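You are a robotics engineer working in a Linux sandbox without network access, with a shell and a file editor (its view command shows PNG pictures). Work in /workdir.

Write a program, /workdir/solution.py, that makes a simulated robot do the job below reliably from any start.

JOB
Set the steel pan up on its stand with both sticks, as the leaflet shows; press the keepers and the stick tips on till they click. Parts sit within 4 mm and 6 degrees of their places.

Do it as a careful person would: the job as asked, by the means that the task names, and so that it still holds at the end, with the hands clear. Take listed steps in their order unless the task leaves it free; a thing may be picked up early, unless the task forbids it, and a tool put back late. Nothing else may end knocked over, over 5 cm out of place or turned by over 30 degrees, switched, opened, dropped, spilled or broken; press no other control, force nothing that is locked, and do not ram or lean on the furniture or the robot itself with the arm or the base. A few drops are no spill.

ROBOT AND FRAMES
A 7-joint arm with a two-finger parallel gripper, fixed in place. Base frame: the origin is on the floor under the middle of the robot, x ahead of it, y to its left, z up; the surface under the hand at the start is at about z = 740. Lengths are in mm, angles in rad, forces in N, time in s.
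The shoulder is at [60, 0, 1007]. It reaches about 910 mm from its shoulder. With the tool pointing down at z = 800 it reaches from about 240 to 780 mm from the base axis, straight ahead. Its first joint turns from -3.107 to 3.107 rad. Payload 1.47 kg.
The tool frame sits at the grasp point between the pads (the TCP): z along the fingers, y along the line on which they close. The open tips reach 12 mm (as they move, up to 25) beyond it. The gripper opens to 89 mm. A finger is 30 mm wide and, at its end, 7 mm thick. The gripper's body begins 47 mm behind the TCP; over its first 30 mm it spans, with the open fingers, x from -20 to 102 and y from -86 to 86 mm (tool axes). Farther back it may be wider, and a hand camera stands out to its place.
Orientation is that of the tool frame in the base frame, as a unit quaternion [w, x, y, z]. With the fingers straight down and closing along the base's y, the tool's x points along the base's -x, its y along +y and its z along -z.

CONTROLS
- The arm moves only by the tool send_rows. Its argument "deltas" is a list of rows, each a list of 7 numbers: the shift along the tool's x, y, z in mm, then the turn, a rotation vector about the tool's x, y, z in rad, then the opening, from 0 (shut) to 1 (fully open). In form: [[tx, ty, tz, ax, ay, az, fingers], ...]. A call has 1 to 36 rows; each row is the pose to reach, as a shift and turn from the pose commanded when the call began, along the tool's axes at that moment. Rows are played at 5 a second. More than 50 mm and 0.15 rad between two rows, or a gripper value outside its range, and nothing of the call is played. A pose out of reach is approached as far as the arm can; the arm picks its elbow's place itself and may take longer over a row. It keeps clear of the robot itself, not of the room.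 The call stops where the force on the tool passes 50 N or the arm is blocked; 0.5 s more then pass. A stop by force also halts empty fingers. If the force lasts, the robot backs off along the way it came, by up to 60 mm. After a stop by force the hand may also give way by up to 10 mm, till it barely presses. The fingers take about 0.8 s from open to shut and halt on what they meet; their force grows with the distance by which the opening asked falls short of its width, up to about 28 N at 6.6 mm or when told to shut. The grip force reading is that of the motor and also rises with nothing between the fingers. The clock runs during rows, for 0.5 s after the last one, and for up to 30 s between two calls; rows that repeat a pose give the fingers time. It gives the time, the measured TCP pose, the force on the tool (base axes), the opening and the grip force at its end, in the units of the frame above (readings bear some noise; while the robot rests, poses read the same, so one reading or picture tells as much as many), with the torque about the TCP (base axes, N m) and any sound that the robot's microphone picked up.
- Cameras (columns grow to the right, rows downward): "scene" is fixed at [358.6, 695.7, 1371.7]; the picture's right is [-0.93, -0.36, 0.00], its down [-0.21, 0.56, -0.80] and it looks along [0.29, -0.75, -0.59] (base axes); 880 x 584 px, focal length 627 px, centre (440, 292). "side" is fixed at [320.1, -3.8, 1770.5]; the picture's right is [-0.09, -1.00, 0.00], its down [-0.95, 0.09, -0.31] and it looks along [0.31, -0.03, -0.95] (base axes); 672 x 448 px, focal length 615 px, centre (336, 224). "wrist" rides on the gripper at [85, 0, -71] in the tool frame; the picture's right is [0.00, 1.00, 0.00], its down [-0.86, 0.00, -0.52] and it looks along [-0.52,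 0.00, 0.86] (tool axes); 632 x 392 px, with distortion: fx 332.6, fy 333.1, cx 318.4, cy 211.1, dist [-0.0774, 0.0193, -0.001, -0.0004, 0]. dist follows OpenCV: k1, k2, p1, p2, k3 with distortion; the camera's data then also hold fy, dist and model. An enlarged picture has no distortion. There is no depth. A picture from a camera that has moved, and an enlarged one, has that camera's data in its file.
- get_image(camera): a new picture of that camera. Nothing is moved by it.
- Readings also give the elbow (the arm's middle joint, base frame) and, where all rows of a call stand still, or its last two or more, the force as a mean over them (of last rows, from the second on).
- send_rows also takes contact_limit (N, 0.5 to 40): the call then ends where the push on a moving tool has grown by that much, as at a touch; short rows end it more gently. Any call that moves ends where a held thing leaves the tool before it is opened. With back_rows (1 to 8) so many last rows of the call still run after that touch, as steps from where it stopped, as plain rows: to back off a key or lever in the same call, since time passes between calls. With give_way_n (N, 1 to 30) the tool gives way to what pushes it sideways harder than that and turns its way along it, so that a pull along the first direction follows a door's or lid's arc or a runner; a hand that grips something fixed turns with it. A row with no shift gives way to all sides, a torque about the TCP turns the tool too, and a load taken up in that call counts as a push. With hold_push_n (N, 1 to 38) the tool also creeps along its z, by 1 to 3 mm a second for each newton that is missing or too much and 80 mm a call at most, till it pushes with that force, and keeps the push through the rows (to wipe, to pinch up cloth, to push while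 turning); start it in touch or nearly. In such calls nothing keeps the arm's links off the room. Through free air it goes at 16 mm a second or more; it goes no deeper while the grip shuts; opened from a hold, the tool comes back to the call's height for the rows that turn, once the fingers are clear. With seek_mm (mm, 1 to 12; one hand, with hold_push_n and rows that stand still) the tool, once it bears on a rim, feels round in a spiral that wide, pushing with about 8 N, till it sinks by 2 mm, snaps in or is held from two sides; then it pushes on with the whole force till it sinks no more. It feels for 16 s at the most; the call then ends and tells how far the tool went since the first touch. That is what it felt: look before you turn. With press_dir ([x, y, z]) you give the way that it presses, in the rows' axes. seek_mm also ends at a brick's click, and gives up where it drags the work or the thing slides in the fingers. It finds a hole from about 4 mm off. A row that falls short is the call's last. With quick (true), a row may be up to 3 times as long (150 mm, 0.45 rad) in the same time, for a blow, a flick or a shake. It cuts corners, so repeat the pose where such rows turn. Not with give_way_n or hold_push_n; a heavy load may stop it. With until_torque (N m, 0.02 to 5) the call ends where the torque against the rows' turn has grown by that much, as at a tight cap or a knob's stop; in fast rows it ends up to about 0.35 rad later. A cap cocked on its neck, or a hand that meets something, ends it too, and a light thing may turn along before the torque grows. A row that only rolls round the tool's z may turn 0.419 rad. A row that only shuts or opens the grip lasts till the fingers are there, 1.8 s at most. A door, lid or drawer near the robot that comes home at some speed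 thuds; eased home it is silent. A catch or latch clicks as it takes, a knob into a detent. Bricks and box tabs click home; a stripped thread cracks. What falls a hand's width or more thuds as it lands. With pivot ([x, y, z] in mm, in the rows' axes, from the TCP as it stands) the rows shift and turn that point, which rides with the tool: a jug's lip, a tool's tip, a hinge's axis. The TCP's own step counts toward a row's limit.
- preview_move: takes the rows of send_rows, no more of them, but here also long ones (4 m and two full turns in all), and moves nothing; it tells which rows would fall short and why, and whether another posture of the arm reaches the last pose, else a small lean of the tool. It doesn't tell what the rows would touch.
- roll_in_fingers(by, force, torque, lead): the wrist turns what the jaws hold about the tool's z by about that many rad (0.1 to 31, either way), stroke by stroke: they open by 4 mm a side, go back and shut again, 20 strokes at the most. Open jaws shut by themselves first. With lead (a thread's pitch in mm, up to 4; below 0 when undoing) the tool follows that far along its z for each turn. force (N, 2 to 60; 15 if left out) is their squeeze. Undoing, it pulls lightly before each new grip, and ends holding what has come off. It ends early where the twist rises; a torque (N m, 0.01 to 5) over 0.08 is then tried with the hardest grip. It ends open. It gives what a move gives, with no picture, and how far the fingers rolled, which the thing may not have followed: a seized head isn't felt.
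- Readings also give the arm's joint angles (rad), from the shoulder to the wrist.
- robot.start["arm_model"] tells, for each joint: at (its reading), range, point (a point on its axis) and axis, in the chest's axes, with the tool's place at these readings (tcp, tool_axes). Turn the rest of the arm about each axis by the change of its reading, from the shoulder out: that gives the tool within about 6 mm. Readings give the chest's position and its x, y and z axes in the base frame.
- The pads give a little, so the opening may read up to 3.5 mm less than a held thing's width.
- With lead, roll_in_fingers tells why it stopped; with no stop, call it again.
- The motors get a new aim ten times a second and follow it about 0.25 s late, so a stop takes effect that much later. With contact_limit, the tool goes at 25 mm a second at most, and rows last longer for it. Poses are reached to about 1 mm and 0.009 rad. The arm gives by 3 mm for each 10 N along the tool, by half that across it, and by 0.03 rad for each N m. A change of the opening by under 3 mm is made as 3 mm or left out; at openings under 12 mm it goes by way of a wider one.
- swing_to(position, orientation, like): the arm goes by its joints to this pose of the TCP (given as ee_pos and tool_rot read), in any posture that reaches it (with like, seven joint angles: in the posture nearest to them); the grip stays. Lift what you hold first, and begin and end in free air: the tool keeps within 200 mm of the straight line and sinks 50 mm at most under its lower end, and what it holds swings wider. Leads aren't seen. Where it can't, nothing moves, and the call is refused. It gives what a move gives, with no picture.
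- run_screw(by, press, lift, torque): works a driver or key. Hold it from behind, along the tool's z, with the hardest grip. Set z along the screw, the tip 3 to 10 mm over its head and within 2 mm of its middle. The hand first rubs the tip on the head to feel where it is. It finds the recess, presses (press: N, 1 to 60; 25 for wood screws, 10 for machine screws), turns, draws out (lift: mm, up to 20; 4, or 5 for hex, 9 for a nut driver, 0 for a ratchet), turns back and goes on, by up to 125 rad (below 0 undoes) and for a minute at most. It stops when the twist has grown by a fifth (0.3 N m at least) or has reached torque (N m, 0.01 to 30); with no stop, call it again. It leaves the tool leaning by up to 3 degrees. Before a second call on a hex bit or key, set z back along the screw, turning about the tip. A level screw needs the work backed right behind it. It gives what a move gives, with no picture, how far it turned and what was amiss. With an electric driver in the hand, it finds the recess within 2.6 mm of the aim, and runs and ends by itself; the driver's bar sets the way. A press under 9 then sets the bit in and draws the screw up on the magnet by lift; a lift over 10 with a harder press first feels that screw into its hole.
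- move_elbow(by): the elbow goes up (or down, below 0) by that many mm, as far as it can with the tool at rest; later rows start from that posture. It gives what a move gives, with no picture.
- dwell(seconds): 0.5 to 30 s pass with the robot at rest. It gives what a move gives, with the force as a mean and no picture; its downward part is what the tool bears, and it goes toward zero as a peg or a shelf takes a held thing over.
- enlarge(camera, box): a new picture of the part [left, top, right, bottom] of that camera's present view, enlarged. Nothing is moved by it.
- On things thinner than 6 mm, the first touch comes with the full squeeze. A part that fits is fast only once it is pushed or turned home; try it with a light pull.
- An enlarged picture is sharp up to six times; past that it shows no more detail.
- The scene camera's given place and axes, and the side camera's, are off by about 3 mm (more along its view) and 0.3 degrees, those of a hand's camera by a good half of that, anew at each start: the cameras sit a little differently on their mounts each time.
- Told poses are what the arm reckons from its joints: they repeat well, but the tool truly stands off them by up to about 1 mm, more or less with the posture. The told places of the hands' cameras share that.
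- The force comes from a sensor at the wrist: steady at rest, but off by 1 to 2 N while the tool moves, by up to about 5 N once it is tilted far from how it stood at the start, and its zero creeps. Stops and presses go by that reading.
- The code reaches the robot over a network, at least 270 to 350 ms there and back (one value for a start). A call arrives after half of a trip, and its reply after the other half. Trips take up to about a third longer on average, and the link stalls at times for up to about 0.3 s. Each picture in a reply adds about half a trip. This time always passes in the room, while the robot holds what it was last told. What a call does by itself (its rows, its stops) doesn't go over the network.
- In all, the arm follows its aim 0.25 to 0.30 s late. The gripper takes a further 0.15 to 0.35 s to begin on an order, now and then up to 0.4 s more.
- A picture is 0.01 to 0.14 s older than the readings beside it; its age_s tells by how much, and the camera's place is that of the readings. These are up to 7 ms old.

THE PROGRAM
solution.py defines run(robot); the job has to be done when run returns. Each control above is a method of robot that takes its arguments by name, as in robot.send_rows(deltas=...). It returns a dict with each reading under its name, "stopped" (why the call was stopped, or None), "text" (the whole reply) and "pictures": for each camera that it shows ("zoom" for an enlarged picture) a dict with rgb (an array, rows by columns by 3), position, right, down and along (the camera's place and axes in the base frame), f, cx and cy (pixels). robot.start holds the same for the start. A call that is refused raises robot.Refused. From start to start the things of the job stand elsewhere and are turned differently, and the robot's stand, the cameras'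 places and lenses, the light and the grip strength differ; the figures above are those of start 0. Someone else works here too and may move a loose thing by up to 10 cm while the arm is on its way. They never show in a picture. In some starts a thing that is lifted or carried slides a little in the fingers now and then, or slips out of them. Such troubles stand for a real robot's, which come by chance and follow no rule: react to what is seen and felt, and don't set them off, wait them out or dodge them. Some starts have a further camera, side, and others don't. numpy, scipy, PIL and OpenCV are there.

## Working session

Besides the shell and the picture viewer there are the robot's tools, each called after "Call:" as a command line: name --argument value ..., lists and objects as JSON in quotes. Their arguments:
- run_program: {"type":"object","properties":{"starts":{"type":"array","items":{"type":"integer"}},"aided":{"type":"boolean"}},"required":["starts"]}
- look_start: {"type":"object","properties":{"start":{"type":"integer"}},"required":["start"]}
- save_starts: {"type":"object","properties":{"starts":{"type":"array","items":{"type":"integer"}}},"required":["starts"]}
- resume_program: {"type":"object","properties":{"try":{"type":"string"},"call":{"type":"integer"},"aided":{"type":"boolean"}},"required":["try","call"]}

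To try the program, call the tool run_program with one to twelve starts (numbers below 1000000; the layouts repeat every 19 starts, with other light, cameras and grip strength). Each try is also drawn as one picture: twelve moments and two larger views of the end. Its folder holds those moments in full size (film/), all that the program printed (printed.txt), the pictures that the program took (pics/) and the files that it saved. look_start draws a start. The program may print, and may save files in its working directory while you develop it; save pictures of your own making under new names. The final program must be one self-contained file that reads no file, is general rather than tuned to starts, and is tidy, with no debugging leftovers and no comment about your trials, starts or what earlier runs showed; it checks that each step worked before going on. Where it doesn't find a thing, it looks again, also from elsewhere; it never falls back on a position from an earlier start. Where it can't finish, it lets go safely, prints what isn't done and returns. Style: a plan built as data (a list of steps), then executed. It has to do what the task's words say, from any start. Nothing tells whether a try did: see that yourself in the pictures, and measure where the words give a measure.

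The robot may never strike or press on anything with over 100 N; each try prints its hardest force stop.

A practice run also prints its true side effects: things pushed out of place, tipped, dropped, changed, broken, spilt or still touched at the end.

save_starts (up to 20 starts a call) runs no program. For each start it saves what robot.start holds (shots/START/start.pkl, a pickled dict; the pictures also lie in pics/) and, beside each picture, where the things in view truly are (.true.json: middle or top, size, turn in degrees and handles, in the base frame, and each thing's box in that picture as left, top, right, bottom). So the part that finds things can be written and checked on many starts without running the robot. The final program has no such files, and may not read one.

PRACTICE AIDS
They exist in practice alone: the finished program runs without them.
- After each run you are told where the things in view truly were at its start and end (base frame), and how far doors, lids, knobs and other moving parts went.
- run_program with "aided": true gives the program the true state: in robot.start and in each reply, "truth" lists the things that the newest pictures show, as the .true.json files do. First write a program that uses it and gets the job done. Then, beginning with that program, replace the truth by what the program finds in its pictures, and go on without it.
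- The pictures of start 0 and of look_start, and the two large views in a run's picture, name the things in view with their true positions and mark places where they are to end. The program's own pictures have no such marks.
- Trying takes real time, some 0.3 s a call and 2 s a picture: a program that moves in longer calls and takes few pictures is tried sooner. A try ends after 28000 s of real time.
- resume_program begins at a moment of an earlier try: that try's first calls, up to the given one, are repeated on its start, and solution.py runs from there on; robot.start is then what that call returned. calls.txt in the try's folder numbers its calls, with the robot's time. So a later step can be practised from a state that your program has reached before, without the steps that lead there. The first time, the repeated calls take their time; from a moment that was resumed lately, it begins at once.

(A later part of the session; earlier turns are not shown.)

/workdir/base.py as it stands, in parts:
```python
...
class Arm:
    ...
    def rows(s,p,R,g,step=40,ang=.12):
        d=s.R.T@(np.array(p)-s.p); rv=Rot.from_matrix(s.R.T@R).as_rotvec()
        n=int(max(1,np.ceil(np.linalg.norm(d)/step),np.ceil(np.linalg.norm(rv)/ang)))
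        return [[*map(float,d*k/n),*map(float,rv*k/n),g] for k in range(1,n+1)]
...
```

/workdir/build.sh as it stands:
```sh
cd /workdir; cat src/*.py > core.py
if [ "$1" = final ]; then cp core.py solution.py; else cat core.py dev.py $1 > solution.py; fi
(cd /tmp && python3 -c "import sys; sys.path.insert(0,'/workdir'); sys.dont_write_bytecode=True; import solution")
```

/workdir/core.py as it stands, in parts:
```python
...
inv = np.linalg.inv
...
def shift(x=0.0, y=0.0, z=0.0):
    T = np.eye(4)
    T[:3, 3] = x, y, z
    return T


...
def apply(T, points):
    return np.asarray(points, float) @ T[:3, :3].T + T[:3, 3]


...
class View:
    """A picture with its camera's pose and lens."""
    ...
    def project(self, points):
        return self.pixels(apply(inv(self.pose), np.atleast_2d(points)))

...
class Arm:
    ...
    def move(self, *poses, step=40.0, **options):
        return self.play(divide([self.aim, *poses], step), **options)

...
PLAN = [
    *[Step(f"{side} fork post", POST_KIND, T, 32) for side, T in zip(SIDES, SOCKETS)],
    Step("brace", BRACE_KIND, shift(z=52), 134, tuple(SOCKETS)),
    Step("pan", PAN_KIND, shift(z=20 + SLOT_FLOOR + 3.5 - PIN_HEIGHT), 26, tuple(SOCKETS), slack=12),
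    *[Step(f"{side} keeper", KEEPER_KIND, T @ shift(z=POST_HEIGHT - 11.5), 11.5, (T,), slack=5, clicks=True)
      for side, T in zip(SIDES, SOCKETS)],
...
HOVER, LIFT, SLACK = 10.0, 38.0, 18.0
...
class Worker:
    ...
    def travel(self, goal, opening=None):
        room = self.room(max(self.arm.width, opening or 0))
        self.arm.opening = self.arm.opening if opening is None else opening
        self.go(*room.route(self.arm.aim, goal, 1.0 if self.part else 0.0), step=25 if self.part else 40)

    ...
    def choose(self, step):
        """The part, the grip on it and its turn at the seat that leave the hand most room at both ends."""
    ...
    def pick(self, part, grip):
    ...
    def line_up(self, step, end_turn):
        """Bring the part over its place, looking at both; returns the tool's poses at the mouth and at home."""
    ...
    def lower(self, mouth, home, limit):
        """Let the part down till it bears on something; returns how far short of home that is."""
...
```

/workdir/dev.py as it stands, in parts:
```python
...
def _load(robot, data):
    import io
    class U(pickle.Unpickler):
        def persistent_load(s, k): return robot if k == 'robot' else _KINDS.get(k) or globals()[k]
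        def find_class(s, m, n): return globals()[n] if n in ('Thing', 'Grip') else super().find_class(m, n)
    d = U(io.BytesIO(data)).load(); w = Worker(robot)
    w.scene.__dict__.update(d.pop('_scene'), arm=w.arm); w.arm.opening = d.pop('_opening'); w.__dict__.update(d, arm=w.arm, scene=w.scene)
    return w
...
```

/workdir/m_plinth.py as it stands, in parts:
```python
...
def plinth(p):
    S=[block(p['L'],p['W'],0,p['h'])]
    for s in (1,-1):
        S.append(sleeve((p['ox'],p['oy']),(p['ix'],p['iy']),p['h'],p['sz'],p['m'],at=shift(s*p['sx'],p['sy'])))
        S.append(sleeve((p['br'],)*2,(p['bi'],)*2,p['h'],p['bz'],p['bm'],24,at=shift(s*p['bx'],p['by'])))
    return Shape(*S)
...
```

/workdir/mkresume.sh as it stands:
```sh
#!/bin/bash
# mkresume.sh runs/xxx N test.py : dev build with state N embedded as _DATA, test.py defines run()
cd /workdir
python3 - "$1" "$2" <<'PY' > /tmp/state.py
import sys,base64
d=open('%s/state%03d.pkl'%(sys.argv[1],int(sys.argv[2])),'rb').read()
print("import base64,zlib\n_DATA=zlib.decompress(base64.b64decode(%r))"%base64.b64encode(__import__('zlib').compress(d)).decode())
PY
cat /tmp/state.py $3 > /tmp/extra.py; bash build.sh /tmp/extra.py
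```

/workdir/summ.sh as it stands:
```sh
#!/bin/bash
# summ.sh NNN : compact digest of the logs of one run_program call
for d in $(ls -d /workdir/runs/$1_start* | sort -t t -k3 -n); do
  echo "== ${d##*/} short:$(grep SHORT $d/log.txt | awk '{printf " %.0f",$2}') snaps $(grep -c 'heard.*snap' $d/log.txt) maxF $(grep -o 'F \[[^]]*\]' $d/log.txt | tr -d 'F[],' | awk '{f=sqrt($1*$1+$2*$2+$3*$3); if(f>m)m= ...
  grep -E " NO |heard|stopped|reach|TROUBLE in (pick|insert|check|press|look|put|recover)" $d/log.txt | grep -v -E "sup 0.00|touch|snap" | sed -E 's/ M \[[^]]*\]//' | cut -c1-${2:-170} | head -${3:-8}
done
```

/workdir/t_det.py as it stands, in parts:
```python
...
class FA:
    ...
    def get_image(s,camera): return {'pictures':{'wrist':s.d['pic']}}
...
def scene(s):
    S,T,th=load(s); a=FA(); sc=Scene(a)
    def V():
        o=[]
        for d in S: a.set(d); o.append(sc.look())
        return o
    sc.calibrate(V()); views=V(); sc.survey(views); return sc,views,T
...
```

Call:
run_program --starts '[3,4,5,6,7,8,9,10,11,12]'

```text
start 3: the program ran to its end; ended at 595 s after 285 calls; force stops 0; side effects: none; picture: runs/016_start3/film.png
truly, at the start (base frame, mm): steel pan plinth middle [585.0, -26.0, 766.0], turned -98.0 degrees; yellow fork post middle [736.0, 380.0, 835.0], turned -97.0 degrees; pan stick middle [722.0, 256.0, 819.0], turned -97.0 degrees; yellow fork post middle [729.0, 321.0, 835.0], turned -97.0 degrees; pan stick middle [715.0, 202.0, 819.0], turned -97.0 degrees; green brace middle [745.0, -65.0, 746.0], turned -77.0 degrees; steel pan middle [653.0, -356.0, 791.0], turned -29.0 degrees; black keeper middle [632.0, 374.0, 748.0], turned -103.0 degrees; orange stick tip middle [590.0, 255.0, 750.0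], turned -94.0 degrees; black keeper middle [538.0, 301.0, 748.0], turned -101.0 degrees; orange stick tip middle [519.0, 214.0, 750.0], turned -70.0 degrees
truly, at the end (base frame, mm): steel pan plinth middle [585.0, -26.0, 766.0], turned -98.0 degrees; yellow fork post middle [601.0, 85.0, 843.0], turned -98.0 degrees; pan stick middle [568.0, 125.0, 827.0], turned -158.0 degrees; yellow fork post middle [570.0, -137.0, 843.0], turned -98.0 degrees; pan stick middle [526.0, -167.0, 827.0], turned -99.0 degrees; green brace middle [585.0, -27.0, 798.0], turned 82.0 degrees; steel pan middle [585.0, -26.0, 869.0], turned 82.0 degrees; black keeper middle [601.0, 85.0, 923.0], turned -98.0 degrees; orange stick tip middle [526.0, -168.0, 902.0], turned -69.0 degrees; black keeper middle [570.0, -137.0, 923.0], turned 82.0 degrees; orange stick tip middle [544.0, -157.0, 770.0], turned 23.0 degrees
pan: the pan has left the fingers
right stick tip: the right stick tip doesn't sit in its place
right stick tip: the right stick tip doesn't sit in its place
right stick tip: the stick tip has left the fingers
right stick tip: the right stick tip doesn't sit in its place
right stick tip: no stick tip is in sight
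Not done: right stick tip, left stick tip

start 4: the program ran to its end; ended at 433 s after 194 calls; force stops 0; side effects: none; picture: runs/016_start4/film.png
truly, at the start (base frame, mm): steel pan plinth middle [581.0, -33.0, 766.0], turned -100.0 degrees; yellow fork post middle [776.0, 337.0, 835.0], turned -103.0 degrees; pan stick middle [746.0, 215.0, 819.0], turned -103.0 degrees; yellow fork post middle [762.0, 278.0, 835.0], turned -103.0 degrees; pan stick middle [734.0, 162.0, 819.0], turned -103.0 degrees; green brace middle [725.0, -39.0, 746.0], turned -98.0 degrees; steel pan middle [558.0, -340.0, 791.0], turned -9.0 degrees; black keeper middle [642.0, 362.0, 748.0], turned -93.0 degrees; orange stick tip middle [543.0, 192.0, 750.0], turned -75.0 degrees; black keeper middle [549.0, 258.0, 748.0], turned -103.0 degrees; orange stick tip middle [633.0, 177.0, 750.0], turned -91.0 degrees
truly, at the end (base frame, mm): steel pan plinth middle [581.0, -33.0, 766.0], turned -100.0 degrees; yellow fork post middle [601.0, 78.0, 843.0], turned -100.0 degrees; pan stick middle [569.0, 120.0, 827.0], turned -160.0 degrees; yellow fork post middle [561.0, -143.0, 843.0], turned -100.0 degrees; pan stick middle [518.0, -172.0, 827.0], turned -101.0 degrees; green brace middle [581.0, -33.0, 798.0], turned -100.0 degrees; steel pan middle [581.0, -32.0, 869.0], turned 80.0 degrees; black keeper middle [601.0, 78.0, 923.0], turned -100.0 degrees; orange stick tip middle [569.0, 120.0, 889.0], turned -115.0 degrees; black keeper middle [561.0, -143.0, 923.0], turned 80.0 degrees; orange stick tip middle [518.0, -172.0, 889.0], turned -101.0 degrees
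Done.

start 5: the program ran to its end; ended at 460 s after 213 calls; force stops 0; side effects: none; picture: runs/016_start5/film.png
truly, at the start (base frame, mm): steel pan plinth middle [608.0, -30.0, 766.0], turned -84.0 degrees; yellow fork post middle [711.0, 364.0, 835.0], turned -88.0 degrees; pan stick middle [716.0, 239.0, 819.0], turned -88.0 degrees; yellow fork post middle [714.0, 304.0, 835.0], turned -88.0 degrees; pan stick middle [719.0, 184.0, 819.0], turned -88.0 degrees; green brace middle [731.0, -17.0, 746.0], turned -89.0 degrees; steel pan middle [640.0, -335.0, 791.0], turned 4.0 degrees; black keeper middle [535.0, 395.0, 748.0], turned -107.0 degrees; orange stick tip middle [523.0, 176.0, 750.0], turned -116.0 degrees; black keeper middle [499.0, 329.0, 748.0], turned -75.0 degrees; orange stick tip middle [499.0, 110.0, 750.0], turned -108.0 degrees; post holder middle [715.0, 274.0, 758.0], turned -88.0 degrees
truly, at the end (base frame, mm): steel pan plinth middle [608.0, -30.0, 766.0], turned -84.0 degrees; yellow fork post middle [597.0, 82.0, 843.0], turned -84.0 degrees; pan stick middle [555.0, 114.0, 827.0], turned -129.0 degrees; yellow fork post middle [620.0, -141.0, 843.0], turned -84.0 degrees; pan stick middle [585.0, -180.0, 827.0], turned -69.0 degrees; green brace middle [608.0, -29.0, 798.0], turned -84.0 degrees; steel pan middle [608.0, -29.0, 869.0], turned 96.0 degrees; black keeper middle [597.0, 82.0, 923.0], turned -84.0 degrees; orange stick tip middle [585.0, -180.0, 889.0], turned -65.0 degrees; black keeper middle [620.0, -141.0, 923.0], turned 95.0 degrees; orange stick tip middle [555.0, 114.0, 899.0], turned 48.0 degrees
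left keeper: the keeper is not where it was
left stick tip: the left stick tip doesn't sit in its place
left stick tip: no stick tip is in sight
Not done: left stick tip

start 6: the program crashed; ended at 777 s after 365 calls; force stops 0; side effects: none; picture: runs/016_start6/film.png
truly, at the start (base frame, mm): steel pan plinth middle [605.0, -30.0, 766.0], turned -77.0 degrees; yellow fork post middle [712.0, 414.0, 835.0], turned -93.0 degrees; pan stick middle [706.0, 290.0, 819.0], turned -93.0 degrees; yellow fork post middle [709.0, 354.0, 835.0], turned -93.0 degrees; pan stick middle [703.0, 235.0, 819.0], turned -93.0 degrees; green brace middle [776.0, -30.0, 746.0], turned -86.0 degrees; steel pan middle [611.0, -366.0, 791.0], turned 25.0 degrees; black keeper middle [563.0, 416.0, 748.0], turned -109.0 degrees; orange stick tip middle [591.0, 282.0, 750.0], turned -112.0 degrees; black keeper middle [609.0, 337.0, 748.0], turned -63.0 degrees; orange stick tip middle [516.0, 182.0, 750.0], turned -126.0 degrees
truly, at the end (base frame, mm): steel pan plinth middle [605.0, -30.0, 766.0], turned -77.0 degrees; yellow fork post middle [579.0, 79.0, 843.0], turned -77.0 degrees; pan stick middle [706.0, 290.0, 819.0], turned -93.0 degrees; yellow fork post middle [630.0, -139.0, 843.0], turned -77.0 degrees; pan stick middle [703.0, 235.0, 819.0], turned -93.0 degrees; green brace middle [605.0, -30.0, 798.0], turned -77.0 degrees; steel pan middle [605.0, -30.0, 869.0], turned 103.0 degrees; black keeper middle [563.0, 416.0, 748.0], turned -109.0 degrees; orange stick tip middle [591.0, 282.0, 750.0], turned -112.0 degrees; black keeper middle [630.0, -139.0, 923.0], turned 103.0 degrees; orange stick tip middle [516.0, 182.0,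 750.0], turned -126.0 degrees; post holder middle [708.0, 325.0, 758.0], turned -93.0 degrees
y", line 1100, in f
    try: return old(s, *a, **k)
                ~~~^^^^^^^^^^^^
  File "solution.py", line 1005, in perform
    self.pick(part, grip)
    ~~~~~~~~~^^^^^^^^^^^^
  File "solution.py", line 1063, in <lambda>
    old = getattr(cls, name); setattr(cls, name, lambda *a, **k: fn(old, *a, **k))
                                                                 ~~^^^^^^^^^^^^^^
  File "solution.py", line 1100, in f
    try: return old(s, *a, **k)
                ~~~^^^^^^^^^^^^
  File "solution.py", line 890, in pick
    self.travel(pulled_in(above, 2 * overreach(above)), kind.width + SLACK)
    ~~~~~~~~~~~^^^^^^^^^^^^^^^^^^^^^^^^^^^^^^^^^^^^^^^^^^^^^^^^^^^^^^^^^^^^
  File "solution.py", line 842, in travel
    self.go(*room.route(self.arm.aim, goal, 1.0 if self.part else 0.0), step=25 if self.part else 40)
    ~~~~~~~^^^^^^^^^^^^^^^^^^^^^^^^^^^^^^^^^^^^^^^^^^^^^^^^^^^^^^^^^^^^^^^^^^^^^^^^^^^^^^^^^^^^^^^^^^
  File "solution.py", line 833, in go
    raise Trouble(stopped)
<run_path>.Trouble: the pose is out of reach

During handling of the above exception, another exception occurred:

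Traceback (most recent call last):
  File "solution.py", line 1049, in run
    if not worker.achieve(step):
           ~~~~~~~~~~~~~~^^^^^^
  File "solution.py", line 1041, in achieve
    self.recover()
    ~~~~~~~~~~~~^^
  File "solution.py", line 1063, in <lambda>
    old = getattr(cls, name); setattr(cls, name, lambda *a, **k: fn(old, *a, **k))
                                                                 ~~^^^^^^^^^^^^^^
  File "solution.py", line 1143, in f
    return old(s, *a, **k)
  File "solution.py", line 1063, in <lambda>
    old = getattr(cls, name); setattr(cls, name, lambda *a, **k: fn(old, *a, **k))
                                                                 ~~^^^^^^^^^^^^^^
  File "solution.py", line 1100, in f
    try: return old(s, *a, **k)
                ~~~^^^^^^^^^^^^
  File "solution.py", line 1026, in recover
    self.let_go()
    ~~~~~~~~~~~^^
  File "solution.py", line 964, in let_go
    self.go(self.arm.aim @ shift(z=-60), step=8, contact_limit=8)
    ~~~~~~~^^^^^^^^^^^^^^^^^^^^^^^^^^^^^^^^^^^^^^^^^^^^^^^^^^^^^^
  File "solution.py", line 833, in go
    raise Trouble(stopped)
<run_path>.Trouble: the pose is out of reach

start 7: the program ran to its end; ended at 649 s after 304 calls; force stops 0; side effects: none; picture: runs/016_start7/film.png
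truly, at the start (base frame, mm): steel pan plinth middle [621.0, -26.0, 766.0], turned -97.0 degrees; yellow fork post middle [750.0, 392.0, 835.0], turned -111.0 degrees; pan stick middle [705.0, 276.0, 819.0], turned -111.0 degrees; yellow fork post middle [729.0, 336.0, 835.0], turned -111.0 degrees; pan stick middle [686.0, 224.0, 819.0], turned -111.0 degrees; green brace middle [753.0, -35.0, 746.0], turned -91.0 degrees; steel pan middle [593.0, -374.0, 791.0], turned -17.0 degrees; black keeper middle [484.0, 390.0, 748.0], turned -55.0 degrees; orange stick tip middle [576.0, 282.0, 750.0], turned -100.0 degrees; black keeper middle [485.0, 212.0, 748.0], turned -80.0 degrees; orange stick tip middle [506.0, 93.0, 750.0], turned -111.0 degrees; post holder middle [718.0, 308.0, 758.0], turned -111.0 degrees
truly, at the end (base frame, mm): steel pan plinth middle [621.0, -26.0, 766.0], turned -97.0 degrees; yellow fork post middle [634.0, 85.0, 843.0], turned -97.0 degrees; pan stick middle [600.0, 126.0, 827.0], turned -175.0 degrees; yellow fork post middle [608.0, -138.0, 843.0], turned -97.0 degrees; pan stick middle [566.0, -169.0, 827.0], turned -110.0 degrees; green brace middle [621.0, -26.0, 798.0], turned 83.0 degrees; steel pan middle [621.0, -25.0, 869.0], turned 83.0 degrees; black keeper middle [634.0, 85.0, 923.0], turned -97.0 degrees; orange stick tip middle [566.0, -169.0, 889.0], turned -105.0 degrees; black keeper middle [608.0, -138.0, 923.0], turned 83.0 degrees; orange stick tip middle [603.0, 398.0, 749.0], turned 57.0 degrees; post holder middle [718.0, 309.0, 758.0], turned -111.0 degrees
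right stick tip: the right stick tip doesn't sit in its place
left stick tip: the stick tip is not where it was
left stick tip: the stick tip is not where it was
left stick tip: the stick tip is not where it was
left stick tip: the left stick tip doesn't sit in its place
left stick tip: the stick tip is not where it was
Not done: left stick tip

start 8: the program ran to its end; ended at 455 s after 193 calls; force stops 0; side effects: none; picture: runs/016_start8/film.png
truly, at the start (base frame, mm): steel pan plinth middle [590.0, -17.0, 766.0], turned -91.0 degrees; yellow fork post middle [737.0, 394.0, 835.0], turned -102.0 degrees; pan stick middle [711.0, 272.0, 819.0], turned -102.0 degrees; yellow fork post middle [725.0, 336.0, 835.0], turned -102.0 degrees; pan stick middle [699.0, 218.0, 819.0], turned -102.0 degrees; green brace middle [739.0, -21.0, 746.0], turned -103.0 degrees; steel pan middle [603.0, -299.0, 791.0], turned 4.0 degrees; black keeper middle [544.0, 276.0, 748.0], turned -59.0 degrees; orange stick tip middle [686.0, 157.0, 750.0], turned -71.0 degrees; black keeper middle [609.0, 339.0, 748.0], turned -65.0 degrees; orange stick tip middle [514.0, 187.0, 750.0], turned -115.0 degrees
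truly, at the end (base frame, mm): steel pan plinth middle [590.0, -17.0, 766.0], turned -91.0 degrees; yellow fork post middle [592.0, 96.0, 843.0], turned -91.0 degrees; pan stick middle [555.0, 132.0, 827.0], turned -151.0 degrees; yellow fork post middle [589.0, -129.0, 843.0], turned -91.0 degrees; pan stick middle [550.0, -164.0, 827.0], turned -91.0 degrees; green brace middle [591.0, -17.0, 798.0], turned 89.0 degrees; steel pan middle [591.0, -16.0, 869.0], turned 89.0 degrees; black keeper middle [589.0, -129.0, 923.0], turned -90.0 degrees; orange stick tip middle [550.0, -164.0, 889.0], turned -73.0 degrees; black keeper middle [592.0, 96.0, 923.0], turned -91.0 degrees; orange stick tip middle [555.0, 132.0, 889.0], turned 94.0 degrees
Done.

start 9: the program ran to its end; ended at 489 s after 224 calls; force stops 0; side effects: none; picture: runs/016_start9/film.png
truly, at the start (base frame, mm): steel pan plinth middle [581.0, -59.0, 766.0], turned -71.0 degrees; yellow fork post middle [684.0, 369.0, 835.0], turned -84.0 degrees; pan stick middle [698.0, 245.0, 819.0], turned -84.0 degrees; yellow fork post middle [691.0, 310.0, 835.0], turned -84.0 degrees; pan stick middle [705.0, 191.0, 819.0], turned -84.0 degrees; green brace middle [769.0, -20.0, 746.0], turned -98.0 degrees; steel pan middle [578.0, -379.0, 791.0], turned 7.0 degrees; black keeper middle [528.0, 276.0, 748.0], turned -62.0 degrees; orange stick tip middle [586.0, 269.0, 750.0], turned -109.0 degrees; black keeper middle [472.0, 306.0, 748.0], turned -87.0 degrees; orange stick tip middle [521.0, 210.0, 750.0], turned -68.0 degrees
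truly, at the end (base frame, mm): steel pan plinth middle [581.0, -59.0, 766.0], turned -71.0 degrees; yellow fork post middle [545.0, 47.0, 843.0], turned -71.0 degrees; pan stick middle [497.0, 69.0, 827.0], turned -116.0 degrees; yellow fork post middle [618.0, -165.0, 843.0], turned -71.0 degrees; pan stick middle [593.0, -211.0, 827.0], turned -56.0 degrees; green brace middle [581.0, -59.0, 798.0], turned 109.0 degrees; steel pan middle [581.0, -59.0, 869.0], turned 109.0 degrees; black keeper middle [545.0, 47.0, 923.0], turned 109.0 degrees; orange stick tip middle [497.0, 69.0, 889.0], turned 173.0 degrees; black keeper middle [618.0, -165.0, 923.0], turned 109.0 degrees; orange stick tip middle [593.0, -211.0, 889.0], turned 75.0 degrees
right stick tip: the right stick tip doesn't sit in its place
left stick tip: the stick tip is not where it was
Done.

start 10: the program ran to its end; ended at 417 s after 183 calls; force stops 0; side effects: none; picture: runs/016_start10/film.png
truly, at the start (base frame, mm): steel pan plinth middle [635.0, -33.0, 766.0], turned -88.0 degrees; yellow fork post middle [695.0, 377.0, 835.0], turned -81.0 degrees; pan stick middle [715.0, 253.0, 819.0], turned -81.0 degrees; yellow fork post middle [705.0, 317.0, 835.0], turned -81.0 degrees; pan stick middle [724.0, 199.0, 819.0], turned -81.0 degrees; green brace middle [777.0, -3.0, 746.0], turned -93.0 degrees; steel pan middle [631.0, -338.0, 791.0], turned 6.0 degrees; black keeper middle [486.0, 286.0, 748.0], turned -77.0 degrees; orange stick tip middle [538.0, 239.0, 750.0], turned -87.0 degrees; black keeper middle [617.0, 317.0, 748.0], turned -109.0 degrees; orange stick tip middle [487.0, 74.0, 750.0], turned -63.0 degrees
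truly, at the end (base frame, mm): steel pan plinth middle [635.0, -33.0, 766.0], turned -88.0 degrees; yellow fork post middle [631.0, 79.0, 843.0], turned -88.0 degrees; pan stick middle [591.0, 113.0, 827.0], turned -133.0 degrees; yellow fork post middle [640.0, -145.0, 843.0], turned -87.0 degrees; pan stick middle [604.0, -183.0, 827.0], turned -57.0 degrees; green brace middle [636.0, -34.0, 798.0], turned -87.0 degrees; steel pan middle [636.0, -33.0, 869.0], turned 93.0 degrees; black keeper middle [631.0, 79.0, 923.0], turned -88.0 degrees; orange stick tip middle [591.0, 113.0, 889.0], turned -159.0 degrees; black keeper middle [640.0, -145.0, 923.0], turned 92.0 degrees; orange stick tip middle [604.0, -183.0, 889.0], turned -91.0 degrees
Done.

start 11: the program ran to its end; ended at 678 s after 326 calls; force stops 0; side effects: none; picture: runs/016_start11/film.png
truly, at the start (base frame, mm): steel pan plinth middle [594.0, -37.0, 766.0], turned -85.0 degrees; yellow fork post middle [729.0, 348.0, 835.0], turned -89.0 degrees; pan stick middle [732.0, 223.0, 819.0], turned -89.0 degrees; yellow fork post middle [730.0, 288.0, 835.0], turned -89.0 degrees; pan stick middle [734.0, 168.0, 819.0], turned -89.0 degrees; green brace middle [731.0, -56.0, 746.0], turned -97.0 degrees; steel pan middle [617.0, -357.0, 791.0], turned -11.0 degrees; black keeper middle [543.0, 277.0, 748.0], turned -95.0 degrees; orange stick tip middle [599.0, 287.0, 750.0], turned -56.0 degrees; black keeper middle [649.0, 344.0, 748.0], turned -48.0 degrees; orange stick tip middle [592.0, 225.0, 750.0], turned -60.0 degrees
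truly, at the end (base frame, mm): steel pan plinth middle [594.0, -37.0, 766.0], turned -85.0 degrees; yellow fork post middle [585.0, 75.0, 843.0], turned -85.0 degrees; pan stick middle [544.0, 108.0, 827.0], turned -125.0 degrees; yellow fork post middle [604.0, -149.0, 843.0], turned -85.0 degrees; pan stick middle [569.0, -187.0, 827.0], turned -71.0 degrees; green brace middle [595.0, -37.0, 798.0], turned 95.0 degrees; steel pan middle [594.0, -37.0, 869.0], turned 95.0 degrees; black keeper middle [585.0, 75.0, 923.0], turned -85.0 degrees; orange stick tip middle [569.0, -187.0, 889.0], turned -64.0 degrees; black keeper middle [604.0, -149.0, 923.0], turned -86.0 degrees; orange stick tip middle [641.0, 176.0, 749.0], turned -65.0 degrees; post holder middle [732.0, 258.0, 758.0], turned -88.0 degrees; leaflet middle [909.0, 30.0, 873.0], turned -98.0 degrees
right stick tip: the right stick tip doesn't sit in its place
left stick tip: the left stick tip doesn't sit in its place
left stick tip: the fingers closed to 21.1 mm on the stick tip
left stick tip: the fingers closed to 21.1 mm on the stick tip
left stick tip: the stick tip is not where it was
left stick tip: the left stick tip doesn't go in
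Not done: left stick tip

start 12: the program ran to its end; ended at 618 s after 282 calls; force stops 0; side effects: none; picture: runs/016_start12/film.png
truly, at the start (base frame, mm): steel pan plinth middle [584.0, -65.0, 766.0], turned -89.0 degrees; yellow fork post middle [691.0, 318.0, 835.0], turned -87.0 degrees; pan stick middle [698.0, 193.0, 819.0], turned -87.0 degrees; yellow fork post middle [694.0, 258.0, 835.0], turned -87.0 degrees; pan stick middle [701.0, 138.0, 819.0], turned -87.0 degrees; green brace middle [715.0, -40.0, 746.0], turned -89.0 degrees; steel pan middle [562.0, -388.0, 791.0], turned 17.0 degrees; black keeper middle [483.0, 243.0, 748.0], turned -125.0 degrees; orange stick tip middle [593.0, 261.0, 750.0], turned -83.0 degrees; black keeper middle [540.0, 183.0, 748.0], turned -84.0 degrees; orange stick tip middle [609.0, 204.0, 750.0], turned -58.0 degrees
truly, at the end (base frame, mm): steel pan plinth middle [584.0, -65.0, 766.0], turned -89.0 degrees; yellow fork post middle [583.0, 47.0, 843.0], turned -90.0 degrees; pan stick middle [545.0, 82.0, 827.0], turned -135.0 degrees; yellow fork post middle [585.0, -177.0, 843.0], turned -89.0 degrees; pan stick middle [547.0, -214.0, 827.0], turned -75.0 degrees; green brace middle [585.0, -65.0, 798.0], turned -89.0 degrees; steel pan middle [584.0, -65.0, 869.0], turned 91.0 degrees; black keeper middle [585.0, -177.0, 923.0], turned 91.0 degrees; orange stick tip middle [547.0, -214.0, 889.0], turned -84.0 degrees; black keeper middle [583.0, 47.0, 923.0], turned -90.0 degrees; orange stick tip middle [629.0, 84.0, 769.0], turned 162.0 degrees; post holder middle [696.0, 228.0, 758.0], turned -87.0 degrees
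brace: the brace is not where it was
right stick tip: the right stick tip doesn't sit in its place
right stick tip: the fingers closed to 13.6 mm on the stick tip
right stick tip: the fingers closed to 15.5 mm on the stick tip
left stick tip: the left stick tip doesn't sit in its place
left stick tip: no stick tip is in sight
Not done: left stick tip
```

```bash
cd /workdir && ./summ.sh 016 150 0; for s in 5 9; do echo "--- $s"; grep -v -E "route|  err|STATE|plinth" runs/016_start$s/log.txt | sed -E 's/ M \[[^]]*\]//' | cut -c1-150 | awk -v k=$([ $s = 5 ] && echo left || echo right) '$0 ~ "INSERT "k" stick tip"{n++} /RECOVER/&&n{exit} n'; done
```

```text
== 016_start3 short: -2 -2 -1 1 -0 0 -1 -0 8 9 9 snaps 2 maxF 5
== 016_start4 short: -2 -2 -3 -1 1 -0 -0 -1 4 12 2 snaps 4 maxF 5
== 016_start5 short: -2 -2 -2 1 0 -1 -1 0 4 9 snaps 3 maxF 5
== 016_start6 short: 0 -0 -0 22 22 22 21 22 22 22 21 22 22 22 22 21 23 20 0 10 9 10 10 10 10 10 10 10 10 10 9 10 10 10 9 10 10 10 10 1 snaps 1 maxF 6
== 016_start7 short: -2 -0 -3 -1 -0 -0 -1 27 -0 9 9 -12 snaps 3 maxF 5
== 016_start8 short: -2 -1 -0 1 1 1 -1 27 -0 14 7 5 snaps 4 maxF 5
== 016_start9 short: -2 -1 -2 2 -0 0 -0 0 10 8 3 snaps 4 maxF 5
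== 016_start10 short: -1 -1 -3 -1 0 0 -2 -0 3 2 snaps 4 maxF 5
== 016_start11 short: -2 27 -3 -3 -1 1 -0 1 -1 10 4 14 15 -12 17 14 14 14 14 13 snaps 3 maxF 5
== 016_start12 short: -0 -2 -2 0 -1 0 -1 -1 9 4 10 snaps 3 maxF 5
--- 5
INSERT left stick tip  cpu 17
  mv 413s [554.4, 113.6, 941.4] F [0.1, -0.1, -0.1] w 17.2 5.4  
  see [63] stick tip OK [-1.2 -0.1 -1.9] [-0.1 -0.3 -0. ] sup 1.00 col 0.97 at [553.5 114.6 911.5]
  see [63] stick OK [ 0.  -0.  -0.1] [ 0.2  0.  -0. ] sup 1.00 col 0.46 at [555.3 114.3 760. ]
  mv 415s [556.6, 112.4, 934.6] F [0.2, 0.0, -0.1] w 17.2 5.0  
  see [64] stick tip OK [-1.1  0.1 -0.8] [-0.  -0.8 -0. ] sup 1.00 col 0.96 at [555.  114.4 903.9]
  see [64] stick OK [ 0.   0.1 -0. ] [-0.1  0.   0. ] sup 0.67 col 0.48 at [554.8 114.3 760. ]
  mv 419s [557.5, 111.3, 918.8] F [0.3, -0.2, 2.7] w 18.7 8.7 stopped in row 14: touch 
  SHORT 9.1
  mv 421s [556.3, 111.2, 918.0] F [0.2, 0.0, 0.1] w 26.0 0.0  
  mv 424s [556.5, 110.5, 977.7] F [0.4, -0.2, 0.0] w 26.0 0.0  
CHECK left stick tip  cpu 18
  see [65] stick tip NO [-0.4 -0.   1.5] [ 0. -0.  0.] sup 0.55 col -1.00 at [555.4 113.9 879. ]
  mv 426s [532.2, 105.3, 1026.9] F [-0.3, -0.2, -0.7] w 26.0 0.1  
  see [66] stick tip NO [ 0.2 -0.4 -1.5] [ 0.1  0.  -0. ] sup 0.43 col -1.00 at [555.3 113.9 879. ]
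  mv 428s [508.0, 100.0, 1078.1] F [0.4, 0.1, 0.0] w 26.0 0.1  
  see [67] stick tip NO [-0.1 -0.7 -0.8] [ 0.1 -0.   0. ] sup 0.37 col -1.00 at [555.6 113.8 879. ]
  TROUBLE in check the left stick tip doesn't sit in its place
  TROUBLE in perform the left stick tip doesn't sit in its place
--- 9
INSERT right stick tip  cpu 14
  mv 339s [592.0, -212.4, 940.1] F [0.7, 0.0, 0.9] w 17.2 6.9  
  see [51] stick tip OK [-1.2  0.1 -1.1] [-0.1  1.4  0. ] sup 0.94 col 0.97 at [ 591.  -212.9  911. ]
  see [51] stick OK [-0.1  0.1  0.1] [-0.1 -0.2 -0. ] sup 1.00 col 0.92 at [ 592.6 -211.7  759.4]
  mv 342s [594.2, -211.1, 933.8] F [0.3, 0.2, 0.3] w 17.2 6.5  
  see [52] stick tip OK [-0.7 -0.1 -0.3] [ 0.   1.8 -0. ] sup 1.00 col 0.98 at [ 593.2 -211.7  904.4]
  see [52] stick OK [-0. -0.  0.] [ 0.  -0.1  0. ] sup 1.00 col 0.91 at [ 592.6 -211.4  759.4]
  mv 346s [593.9, -211.4, 918.2] F [0.2, 0.1, 2.7] w 18.8 10.6 stopped in row 15: touch 
  SHORT 9.8
  mv 348s [593.4, -211.5, 917.0] F [0.3, 0.1, 0.2] w 26.4 0.0  
  mv 351s [590.2, -213.4, 977.5] F [0.3, 0.1, -0.1] w 26.4 0.1  ['heard: thud']
CHECK right stick tip  cpu 14
  see [53] stick tip NO [-0.2  0.   0.7] [ 0. -0.  0.] sup 0.08 col -1.00 at [ 591.7 -211.6  879. ]
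  mv 353s [568.0, -202.5, 1026.3] F [0.3, 0.3, 0.1] w 26.4 0.0  
  see [54] stick tip NO [-0.6 -0.4  1.9] [ 0.  -0.1  0. ] sup 0.08 col -1.00 at [ 592.2 -211.3  879. ]
  mv 354s [545.2, -193.2, 1076.9] F [-0.1, 0.2, -0.2] w 26.4 0.0  
  see [55] stick tip NO [ 0.3 -0.2  0. ] [ 0. -0.  0.] sup 0.17 col -1.00 at [ 592.3 -211.6  879. ]
  TROUBLE in check the right stick tip doesn't sit in its place
  TROUBLE in perform the right stick tip doesn't sit in its place
```

```bash
cd /workdir && grep -B1 -E "^(PERFORM|INSERT) right stick tip" runs/016_start9/log.txt | head -5; cat > zoom.py <<'EOF'
_Z = []
def zoom(w, cam, P, r):
    pic = w.arm.robot.get_image(camera=cam)["pictures"][cam]; v = View(pic); c = v.project(P)[0]
    z = w.arm.robot.enlarge(camera=cam, box=[int(c[0]-r), int(c[1]-r), int(c[0]+r), int(c[1]+r)])["pictures"]["zoom"]
    _Z.append(cv2.resize(np.asarray(z["rgb"])[..., ::-1], (260, 260), interpolation=cv2.INTER_AREA))
    n = 6; rows = _Z + [np.zeros_like(_Z[0])] * (-len(_Z) % n)
    cv2.imwrite('zoom.png', np.vstack([np.hstack(rows[i:i + n]) for i in range(0, len(rows), n)]))
EOF
cat zoom.py - > /tmp/t1.py <<'EOF'
def run(robot):
    w = _load(robot, _DATA); step = PLAN[8]; arm = w.arm
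    part, grip, et = w.choose(step); w.pick(part, grip)
    w.travel(shift(z=step.depth + HOVER + 8) @ w.scene.plinth.pose @ step.seat @ et @ inv(w.hold))
    mouth, home = w.line_up(step, et); P = apply(w.scene.plinth.pose @ step.seat, [0, 0, 20])
    zoom(w, 'wrist', P, 60)
    w.lower(mouth, home, 8); zoom(w, 'wrist', P, 60)
    w.part = None; arm.grip(26.5); zoom(w, 'wrist', P, 60)
    for k in (6, 8, 14):
        arm.move(arm.aim @ shift(z=-k), step=8); zoom(w, 'wrist', P, 60)
EOF
N=$(grep -B1 -E "^PERFORM right stick tip" runs/016_start9/log.txt | head -1 | cut -d' ' -f2); echo $N; bash mkresume.sh runs/016_start9 $N /tmp/t1.py
```

```text
STATE 142 perform
PERFORM right stick tip cpu 13
--
STATE 149 insert
INSERT right stick tip  cpu 14
142
```

Call:
resume_program --try "016_start9" --call 142

```text
start 9: the program ran to its end; ended at 356 s after 28 calls; force stops 0; side effects: none; picture: runs/017_start9/film.png
truly, at the start (base frame, mm): steel pan plinth middle [581.0, -59.0, 766.0], turned -71.0 degrees; yellow fork post middle [684.0, 369.0, 835.0], turned -84.0 degrees; pan stick middle [698.0, 245.0, 819.0], turned -84.0 degrees; yellow fork post middle [691.0, 310.0, 835.0], turned -84.0 degrees; pan stick middle [705.0, 191.0, 819.0], turned -84.0 degrees; green brace middle [769.0, -20.0, 746.0], turned -98.0 degrees; steel pan middle [578.0, -379.0, 791.0], turned 7.0 degrees; black keeper middle [528.0, 276.0, 748.0], turned -62.0 degrees; orange stick tip middle [586.0, 269.0, 750.0], turned -109.0 degrees; black keeper middle [472.0, 306.0, 748.0], turned -87.0 degrees; orange stick tip middle [521.0, 210.0, 750.0], turned -68.0 degrees
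truly, at the end (base frame, mm): steel pan plinth middle [581.0, -59.0, 766.0], turned -71.0 degrees; yellow fork post middle [545.0, 47.0, 843.0], turned -71.0 degrees; pan stick middle [497.0, 69.0, 827.0], turned -116.0 degrees; yellow fork post middle [618.0, -165.0, 843.0], turned -71.0 degrees; pan stick middle [593.0, -211.0, 827.0], turned -57.0 degrees; green brace middle [581.0, -59.0, 798.0], turned 109.0 degrees; steel pan middle [581.0, -59.0, 869.0], turned 109.0 degrees; black keeper middle [545.0, 47.0, 923.0], turned 109.0 degrees; orange stick tip middle [586.0, 269.0, 750.0], turned -109.0 degrees; black keeper middle [618.0, -165.0, 923.0], turned 109.0 degrees; orange stick tip middle [593.0, -211.0, 897.0], turned -66.0 degrees; leaflet middle [950.0, -1.0, 873.0], turned -98.0 degrees
```

```bash
cd /workdir && grep -v -E "route|  err|STATE|plinth" runs/017_start9/log.txt | sed -E 's/ M \[[^]]*\]//' | cut -c1-130 | tail -14
```

```text
  mv 331s [521.4, 210.4, 768.6] F [0.2, 0.1, 0.4] w 17.2 6.0  
  mv 333s [521.3, 210.2, 806.1] F [0.2, 0.2, 0.1] w 17.2 6.6  
  mv 339s [590.3, -211.2, 941.5] F [0.3, 0.1, 0.3] w 17.2 6.4  
  see [3] stick tip OK [-1.6 -0.  -1.4] [-0.   0.4  0. ] sup 1.00 col 0.98 at [ 588.9 -212.1  912.1]
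  see [3] stick OK [-0.1  0.   0. ] [-0.1 -0.2 -0. ] sup 0.95 col 0.89 at [ 592.8 -211.5  759.4]
  mv 341s [593.7, -210.4, 934.8] F [0.2, 0.0, 0.3] w 17.2 6.3  
  see [4] stick tip OK [-0.8 -0.1 -0.6] [ 0.  -0.6  0. ] sup 1.00 col 0.98 at [ 592.1 -211.8  904.8]
  see [4] stick OK [-0.  0.  0.] [-0.  -0.1 -0. ] sup 1.00 col 0.91 at [ 592.8 -211.5  759.4]
  mv 347s [595.1, -210.2, 917.9] F [0.3, -0.1, 0.1] w 18.8 10.5 stopped in row 15: touch 
  SHORT 8.9
  mv 349s [594.7, -210.2, 918.0] F [0.2, 0.1, 0.2] w 26.4 0.1  
  mv 351s [594.7, -210.2, 923.8] F [0.2, 0.2, -0.1] w 26.4 0.1  
  mv 353s [594.4, -210.0, 932.0] F [0.4, 0.2, 0.2] w 26.4 0.0  
  mv 355s [594.3, -210.1, 945.9] F [0.0, 0.1, 0.2] w 26.4 0.1  
```

View /workdir/runs/017_start9/zoom.png

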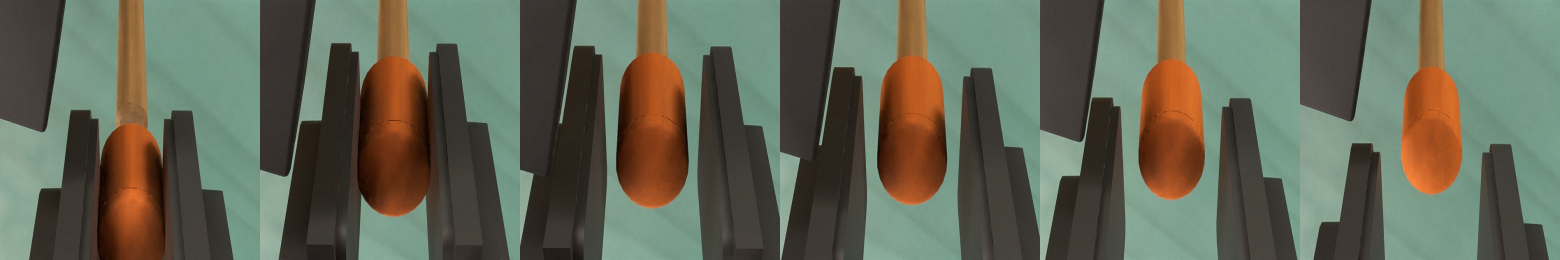

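```bash
cd /workdir && for s in 3 7 11 12; do echo "--- $s"; grep -v -E "route|  err|STATE|see" runs/016_start$s/log.txt | sed -E 's/ M \[[^]]*\]//' | awk '/INSERT.*tip/{n++} n' | grep -A2 SHORT | grep -v "^--" | cut -c1-100 | head -9; done; echo; grep -v -E "route|  err|STATE|sup 0.00" runs/016_start6/log.txt | cut -c1-150 | awk '/INSERT pan/{n++} n' | head -24
```

```text
--- 3
  SHORT 7.8
  mv 402s [529.9, -166.9, 916.5] F [0.3, 0.6, -0.2] w 27.2 0.0  ['heard: thud']
  mv 406s [531.0, -166.9, 976.9] F [0.4, 0.5, -0.2] w 27.2 0.0  
  SHORT 8.8
  mv 454s [528.8, -166.5, 917.4] F [0.1, 1.1, -0.2] w 27.2 0.2  ['heard: thud']
  mv 457s [529.6, -165.5, 977.7] F [0.3, 0.6, -0.2] w 27.2 0.0  
  SHORT 9.1
  mv 554s [527.2, -167.4, 917.8] F [0.6, 0.2, -0.4] w 26.2 0.0  
  mv 558s [526.2, -167.8, 978.0] F [0.3, 0.4, -0.2] w 26.2 0.0  
--- 7
  SHORT 9.2
  mv 381s [567.6, -166.9, 916.7] F [0.1, 0.1, -0.1] w 26.8 0.0  ['heard: thud']
  mv 385s [567.2, -167.0, 976.5] F [0.1, 0.0, -0.3] w 26.8 0.1  
  SHORT 8.8
  mv 432s [566.6, -167.9, 917.7] F [0.1, 0.0, -0.1] w 26.4 0.0  
  mv 436s [565.0, -168.4, 977.6] F [0.2, -0.1, -0.2] w 26.4 0.1  
  SHORT -11.6
  mv 613s [597.3, 134.2, 890.8] F [-0.1, -0.3, 0.2] w 29.2 0.0  
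  mv 616s [594.3, 142.3, 950.2] F [-0.3, -0.3, -0.2] w 29.2 0.0  
--- 11
  SHORT 9.8
  mv 371s [567.9, -186.6, 917.3] F [0.4, -0.1, 0.5] w 26.4 0.0  
  mv 375s [566.0, -187.6, 976.8] F [0.7, 0.2, 0.4] w 26.4 0.0  
  SHORT 3.5
  mv 421s [567.6, -187.2, 911.8] F [0.8, -0.2, 0.3] w 26.4 0.0  
  mv 424s [565.3, -188.7, 971.5] F [0.8, 0.2, -0.4] w 26.4 0.1  
  SHORT 14.0
  mv 474s [544.9, 106.6, 933.0] F [1.4, -0.2, 0.2] w 17.6 6.3  
  mv 476s [546.6, 105.3, 927.8] F [1.0, 0.0, 0.0] w 17.6 6.5  
--- 12
  SHORT 9.2
  mv 383s [548.5, -212.6, 917.5] F [-0.2, 0.0, -0.2] w 26.7 0.1  
  mv 387s [547.5, -213.3, 977.4] F [-0.4, 0.0, -0.2] w 26.7 0.1  
  SHORT 3.9
  mv 497s [547.6, -212.8, 912.1] F [-0.1, -0.1, -0.4] w 26.7 0.0  
  mv 500s [544.8, -214.1, 972.5] F [0.0, 0.0, -0.6] w 26.7 0.1  
  SHORT 9.9
  mv 576s [548.9, 76.8, 921.8] F [-0.1, -0.2, -0.8] w 31.6 0.1  
  mv 579s [548.5, 77.6, 982.4] F [-0.2, -0.2, -1.1] w 31.6 0.1  

INSERT pan  cpu 8
  mv 145s [605.0, -125.7, 953.9] F [-0.4, 0.0, -5.1] M [-0.46, -0.06, 0.0] w 3.2 25.6  
  see [23] pan OK [-1.4  0.7 -0.9] [-0.   0.9  0.5] sup 0.96 col 0.97 at [604.8 -33.4 860.6]
  see [23] plinth OK [-1.1  1.2 -0.1] [-0.  0.  0.] sup 0.93 col 0.77 at [605.  -29.9 740. ]
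  see [23] fork post OK [-0.   0.   0.1] [ 0.2 -0.1  0.1] sup 0.80 col 0.82 at [ 630.9 -138.9  759.7]
  mv 147s [606.3, -123.3, 945.4] F [-0.4, 0.2, -4.9] M [-0.47, -0.06, 0.01] w 3.2 25.7  
  see [24] pan OK [ 0.4 -1.   0.7] [-0.  -0.2 -0.7] sup 0.97 col 0.97 at [605.7 -29.1 854. ]
  see [24] plinth OK [-0.8 -0.2 -0.2] [-0.   0.  -0.1] sup 0.95 col 0.78 at [604.6 -29.2 740. ]
  see [24] fork post OK [ 0.2  0.1 -0.2] [-0.1  0.3 -0.2] sup 0.90 col 0.80 at [ 630.3 -138.5  759.5]
  mv 149s [605.9, -122.8, 944.7] F [-0.8, 0.5, -4.3] M [-0.51, -0.14, 0.01] w 3.2 25.6  
  see [25] pan OK [-0.2  0.6 -0.1] [-0.1  0.3  0.4] sup 0.98 col 0.97 at [604.  -29.1 853.2]
  see [25] plinth OK [ 0.7  0.1 -0.1] [-0.   0.   0.1] sup 0.92 col 0.76 at [604.8 -29.8 740. ]
  see [25] fork post OK [-0.1 -0.  -0.1] [ 0.2 -0.3  0.1] sup 0.90 col 0.81 at [ 630.8 -138.9  759.4]
  mv 151s [605.9, -122.9, 944.8] F [-0.5, 0.4, -4.3] M [-0.5, -0.08, 0.01] w 3.2 24.8  
  see [26] pan OK [-0.  -0.  -0.1] [ 0.  0. -0.] sup 0.98 col 0.97 at [604.  -29.2 853.2]
  see [26] plinth OK [ 0.1 -0.1 -0.1] [-0.  0.  0.] sup 0.92 col 0.78 at [604.7 -30.  740. ]
  see [26] fork post OK [-0.   0.  -0.1] [ 0. -0.  0.] sup 0.93 col 0.81 at [ 630.8 -139.1  759.4]
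  mv 155s [605.6, -124.2, 930.2] F [-0.9, 0.1, -2.6] M [-0.46, -0.13, 0.0] w 3.2 25.8 stopped in row 12: touch 
  SHORT 21.5
  mv 157s [605.6, -123.4, 945.0] F [-0.3, 0.2, -4.3] M [-0.47, -0.06, -0.01] w 3.2 25.7  
  see [27] pan OK [-0.1 -0.1  0.2] [0.2 0.1 0.1] sup 0.99 col 0.97 at [604.  -29.  854.4]
  see [27] plinth OK [-0.  -0.1 -0.2] [-0.  0. -0.] sup 0.98 col 0.77 at [604.6 -29.9 740. ]
  see [27] fork post OK [-0.2 -0.  -0. ] [ 0.1 -0.1 -0.3] sup 0.93 col 0.80 at [ 630.6 -138.9  759.3]
  mv 161s [606.8, -123.5, 930.1] F [-0.6, 0.1, -2.9] M [-0.47, -0.08, 0.0] w 3.2 25.1 stopped in row 12: touch 
```

```bash
cd /workdir && grep -v -E "route|  err|STATE|sup 0.00" runs/016_start6/log.txt | sed -E 's/ M \[[^]]*\]//' | cut -c1-135 | awk '/PERFORM right keeper/{n++} n==1 || n==4' | grep -E "chose|keeper|SHORT|post|stopped" | awk '/PERFORM/{c=0} c++<17'; grep -E "chose|TROUBLE in (pick|insert)|reach" runs/016_start6/log.txt | cut -c1-230 | tail -14
```

```text
PERFORM right keeper cpu 22
  chose at [609. 336. 767.] roll 86 tilt 0 over 0.0
  see [74] keeper OK [ 3.3 -0.1 -0.1] [-0.   0.  -0.8] sup 1.00 col 0.97 at [607.8 338.8 739.8]
  see [75] keeper OK [-0.1  0.1 -0.3] [-0.   0.  -0.1] sup 1.00 col 0.98 at [607.8 338.7 739.5]
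INSERT right keeper  cpu 22
  see [76] keeper OK [-0.9 -0.4  0. ] [-0.1 -2.2 -0. ] sup 0.82 col 0.99 at [ 630.4 -138.8  942. ]
  see [76] fork post NO [ 0.  -0.1 -0.1] [ 0.4  0.1 -0.1] sup 0.41 col -1.00 at [ 629.2 -138.9  761.6]
  see [77] keeper OK [ 0.2 -0.2 -0.1] [-0.1 -0.3 -0.1] sup 0.79 col 0.99 at [ 621.6 -141.4  934.1]
  see [77] fork post NO [ 0.  -0.1 -0.1] [ 0.2  0.1 -0. ] sup 0.24 col -1.00 at [ 629.4 -139.6  761.6]
  mv 424s [629.1, -142.7, 952.5] F [-0.5, 0.0, 0.6] w 32.8 27.3 stopped in row 12: touch 
  SHORT 10.5
  see [78] keeper OK [0.2 0.2 0. ] [ 0. -0.  0.] sup 0.87 col 0.98 at [ 623.  -140.2  936.3]
  see [78] fork post NO [ 0.1 -0.1 -0. ] [ 0.5  0.3 -0.2] sup 0.38 col -1.00 at [ 629.3 -139.2  761.6]
  mv 430s [631.6, -140.2, 950.6] F [-0.9, 0.6, -0.7] w 32.8 27.8 stopped in row 17: touch 
  SHORT 8.6
  see [79] keeper OK [-0.2  0.1  0.2] [-0.  -0.1 -0. ] sup 0.87 col 0.98 at [ 620.7 -141.   937.5]
  see [79] fork post NO [ 0.  -0.  -0.1] [0.2 0.2 0. ] sup 0.34 col -1.00 at [ 629.6 -139.3  761.6]
PERFORM right keeper cpu 36
  chose at [603. 341. 767.] roll 84 tilt 0 over 0.0
  see [119] keeper OK [ 2.9 -0.4 -0.2] [0.  0.  0.1] sup 1.00 col 0.97 at [602.4 343.9 739.8]
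  see [120] keeper OK [-0.2  0.1 -0.4] [0.  0.  0.1] sup 1.00 col 0.98 at [602.4 343.8 739.4]
INSERT right keeper  cpu 37
  see [121] keeper OK [-0.8 -0.3  1.5] [ 0.  -2.2  0. ] sup 0.83 col 0.99 at [ 628.8 -139.8  946.1]
  see [121] fork post NO [ 0.  -0.2 -0. ] [ 0.5  0.  -0. ] sup 0.43 col -1.00 at [ 629.7 -139.9  761.6]
  see [122] keeper OK [ 0.1  0.6 -0.1] [-0.1 -0.   0. ] sup 1.00 col 0.99 at [ 622.3 -142.3  936.1]
  see [122] fork post NO [ 0.  -0.1  0. ] [ 0.5  0.  -0.1] sup 0.33 col -1.00 at [ 630.  -140.1  761.6]
  mv 733s [629.1, -142.5, 950.4] F [-0.6, 0.1, 0.7] w 32.8 28.2 stopped in row 13: touch 
  SHORT 9.9
  see [123] keeper OK [0.2 0.1 0.3] [-0.  -0.1  0. ] sup 0.96 col 0.99 at [ 622.4 -141.7  936.1]
  see [123] fork post NO [ 0.  -0.2  0.1] [0.7 0.1 0.1] sup 0.35 col -1.00 at [ 630.1 -140.3  761.6]
  mv 739s [630.1, -140.8, 949.8] F [-0.1, 0.3, 0.1] w 32.8 28.2 stopped in row 16: touch 
  SHORT 9.6
  see [124] keeper OK [ 0.4 -0.6 -0.3] [-0.  -0.1 -0. ] sup 0.83 col 0.99 at [ 622.2 -142.8  935.9]
  see [124] fork post NO [ 0.  -0.1 -0. ] [ 0.4  0.  -0.2] sup 0.36 col -1.00 at [ 630.  -140.5  761.6]
PERFORM left keeper cpu 38
  chose at [562. 415. 767.] roll 32 tilt 0 over 0.0
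  chose at [ 520. -388.  834.] roll -24 tilt 0 over 0.0
  chose at [609. 336. 767.] roll 86 tilt 0 over 0.0
  TROUBLE in insert the right keeper doesn't go in
  chose at [606. 337. 767.] roll 85 tilt 0 over 0.0
  TROUBLE in insert the right keeper doesn't go in
  chose at [605. 339. 767.] roll 85 tilt 0 over 0.0
  TROUBLE in insert the right keeper doesn't go in
  chose at [603. 341. 767.] roll 84 tilt 0 over 0.0
  chose at [562. 415. 767.] roll 32 tilt 0 over 0.0
  mv 774s [546.3, 400.3, 891.4] F [-0.7, -0.4, -0.3] M [0.06, -0.14, 0.02] w 51.2 0.0  ['out of reach, approached as far as the arm can: row 18 (row 18: joint 1 at its end (1 is at the shoulder); short by 18.0 mm and 0.0 rad)']
  TROUBLE in pick the pose is out of reach
  TROUBLE in perform the pose is out of reach
  mv 777s [547.2, 399.1, 900.1] F [-0.8, 0.4, -0.1] M [-0.06, -0.15, 0.01] w 59.5 0.1  ['out of reach, approached as far as the arm can: row 2 (row 2: joint 1 at its end (1 is at the shoulder); short by 7.0 mm and 0.0 rad)']
  TROUBLE in recover the pose is out of reach
```

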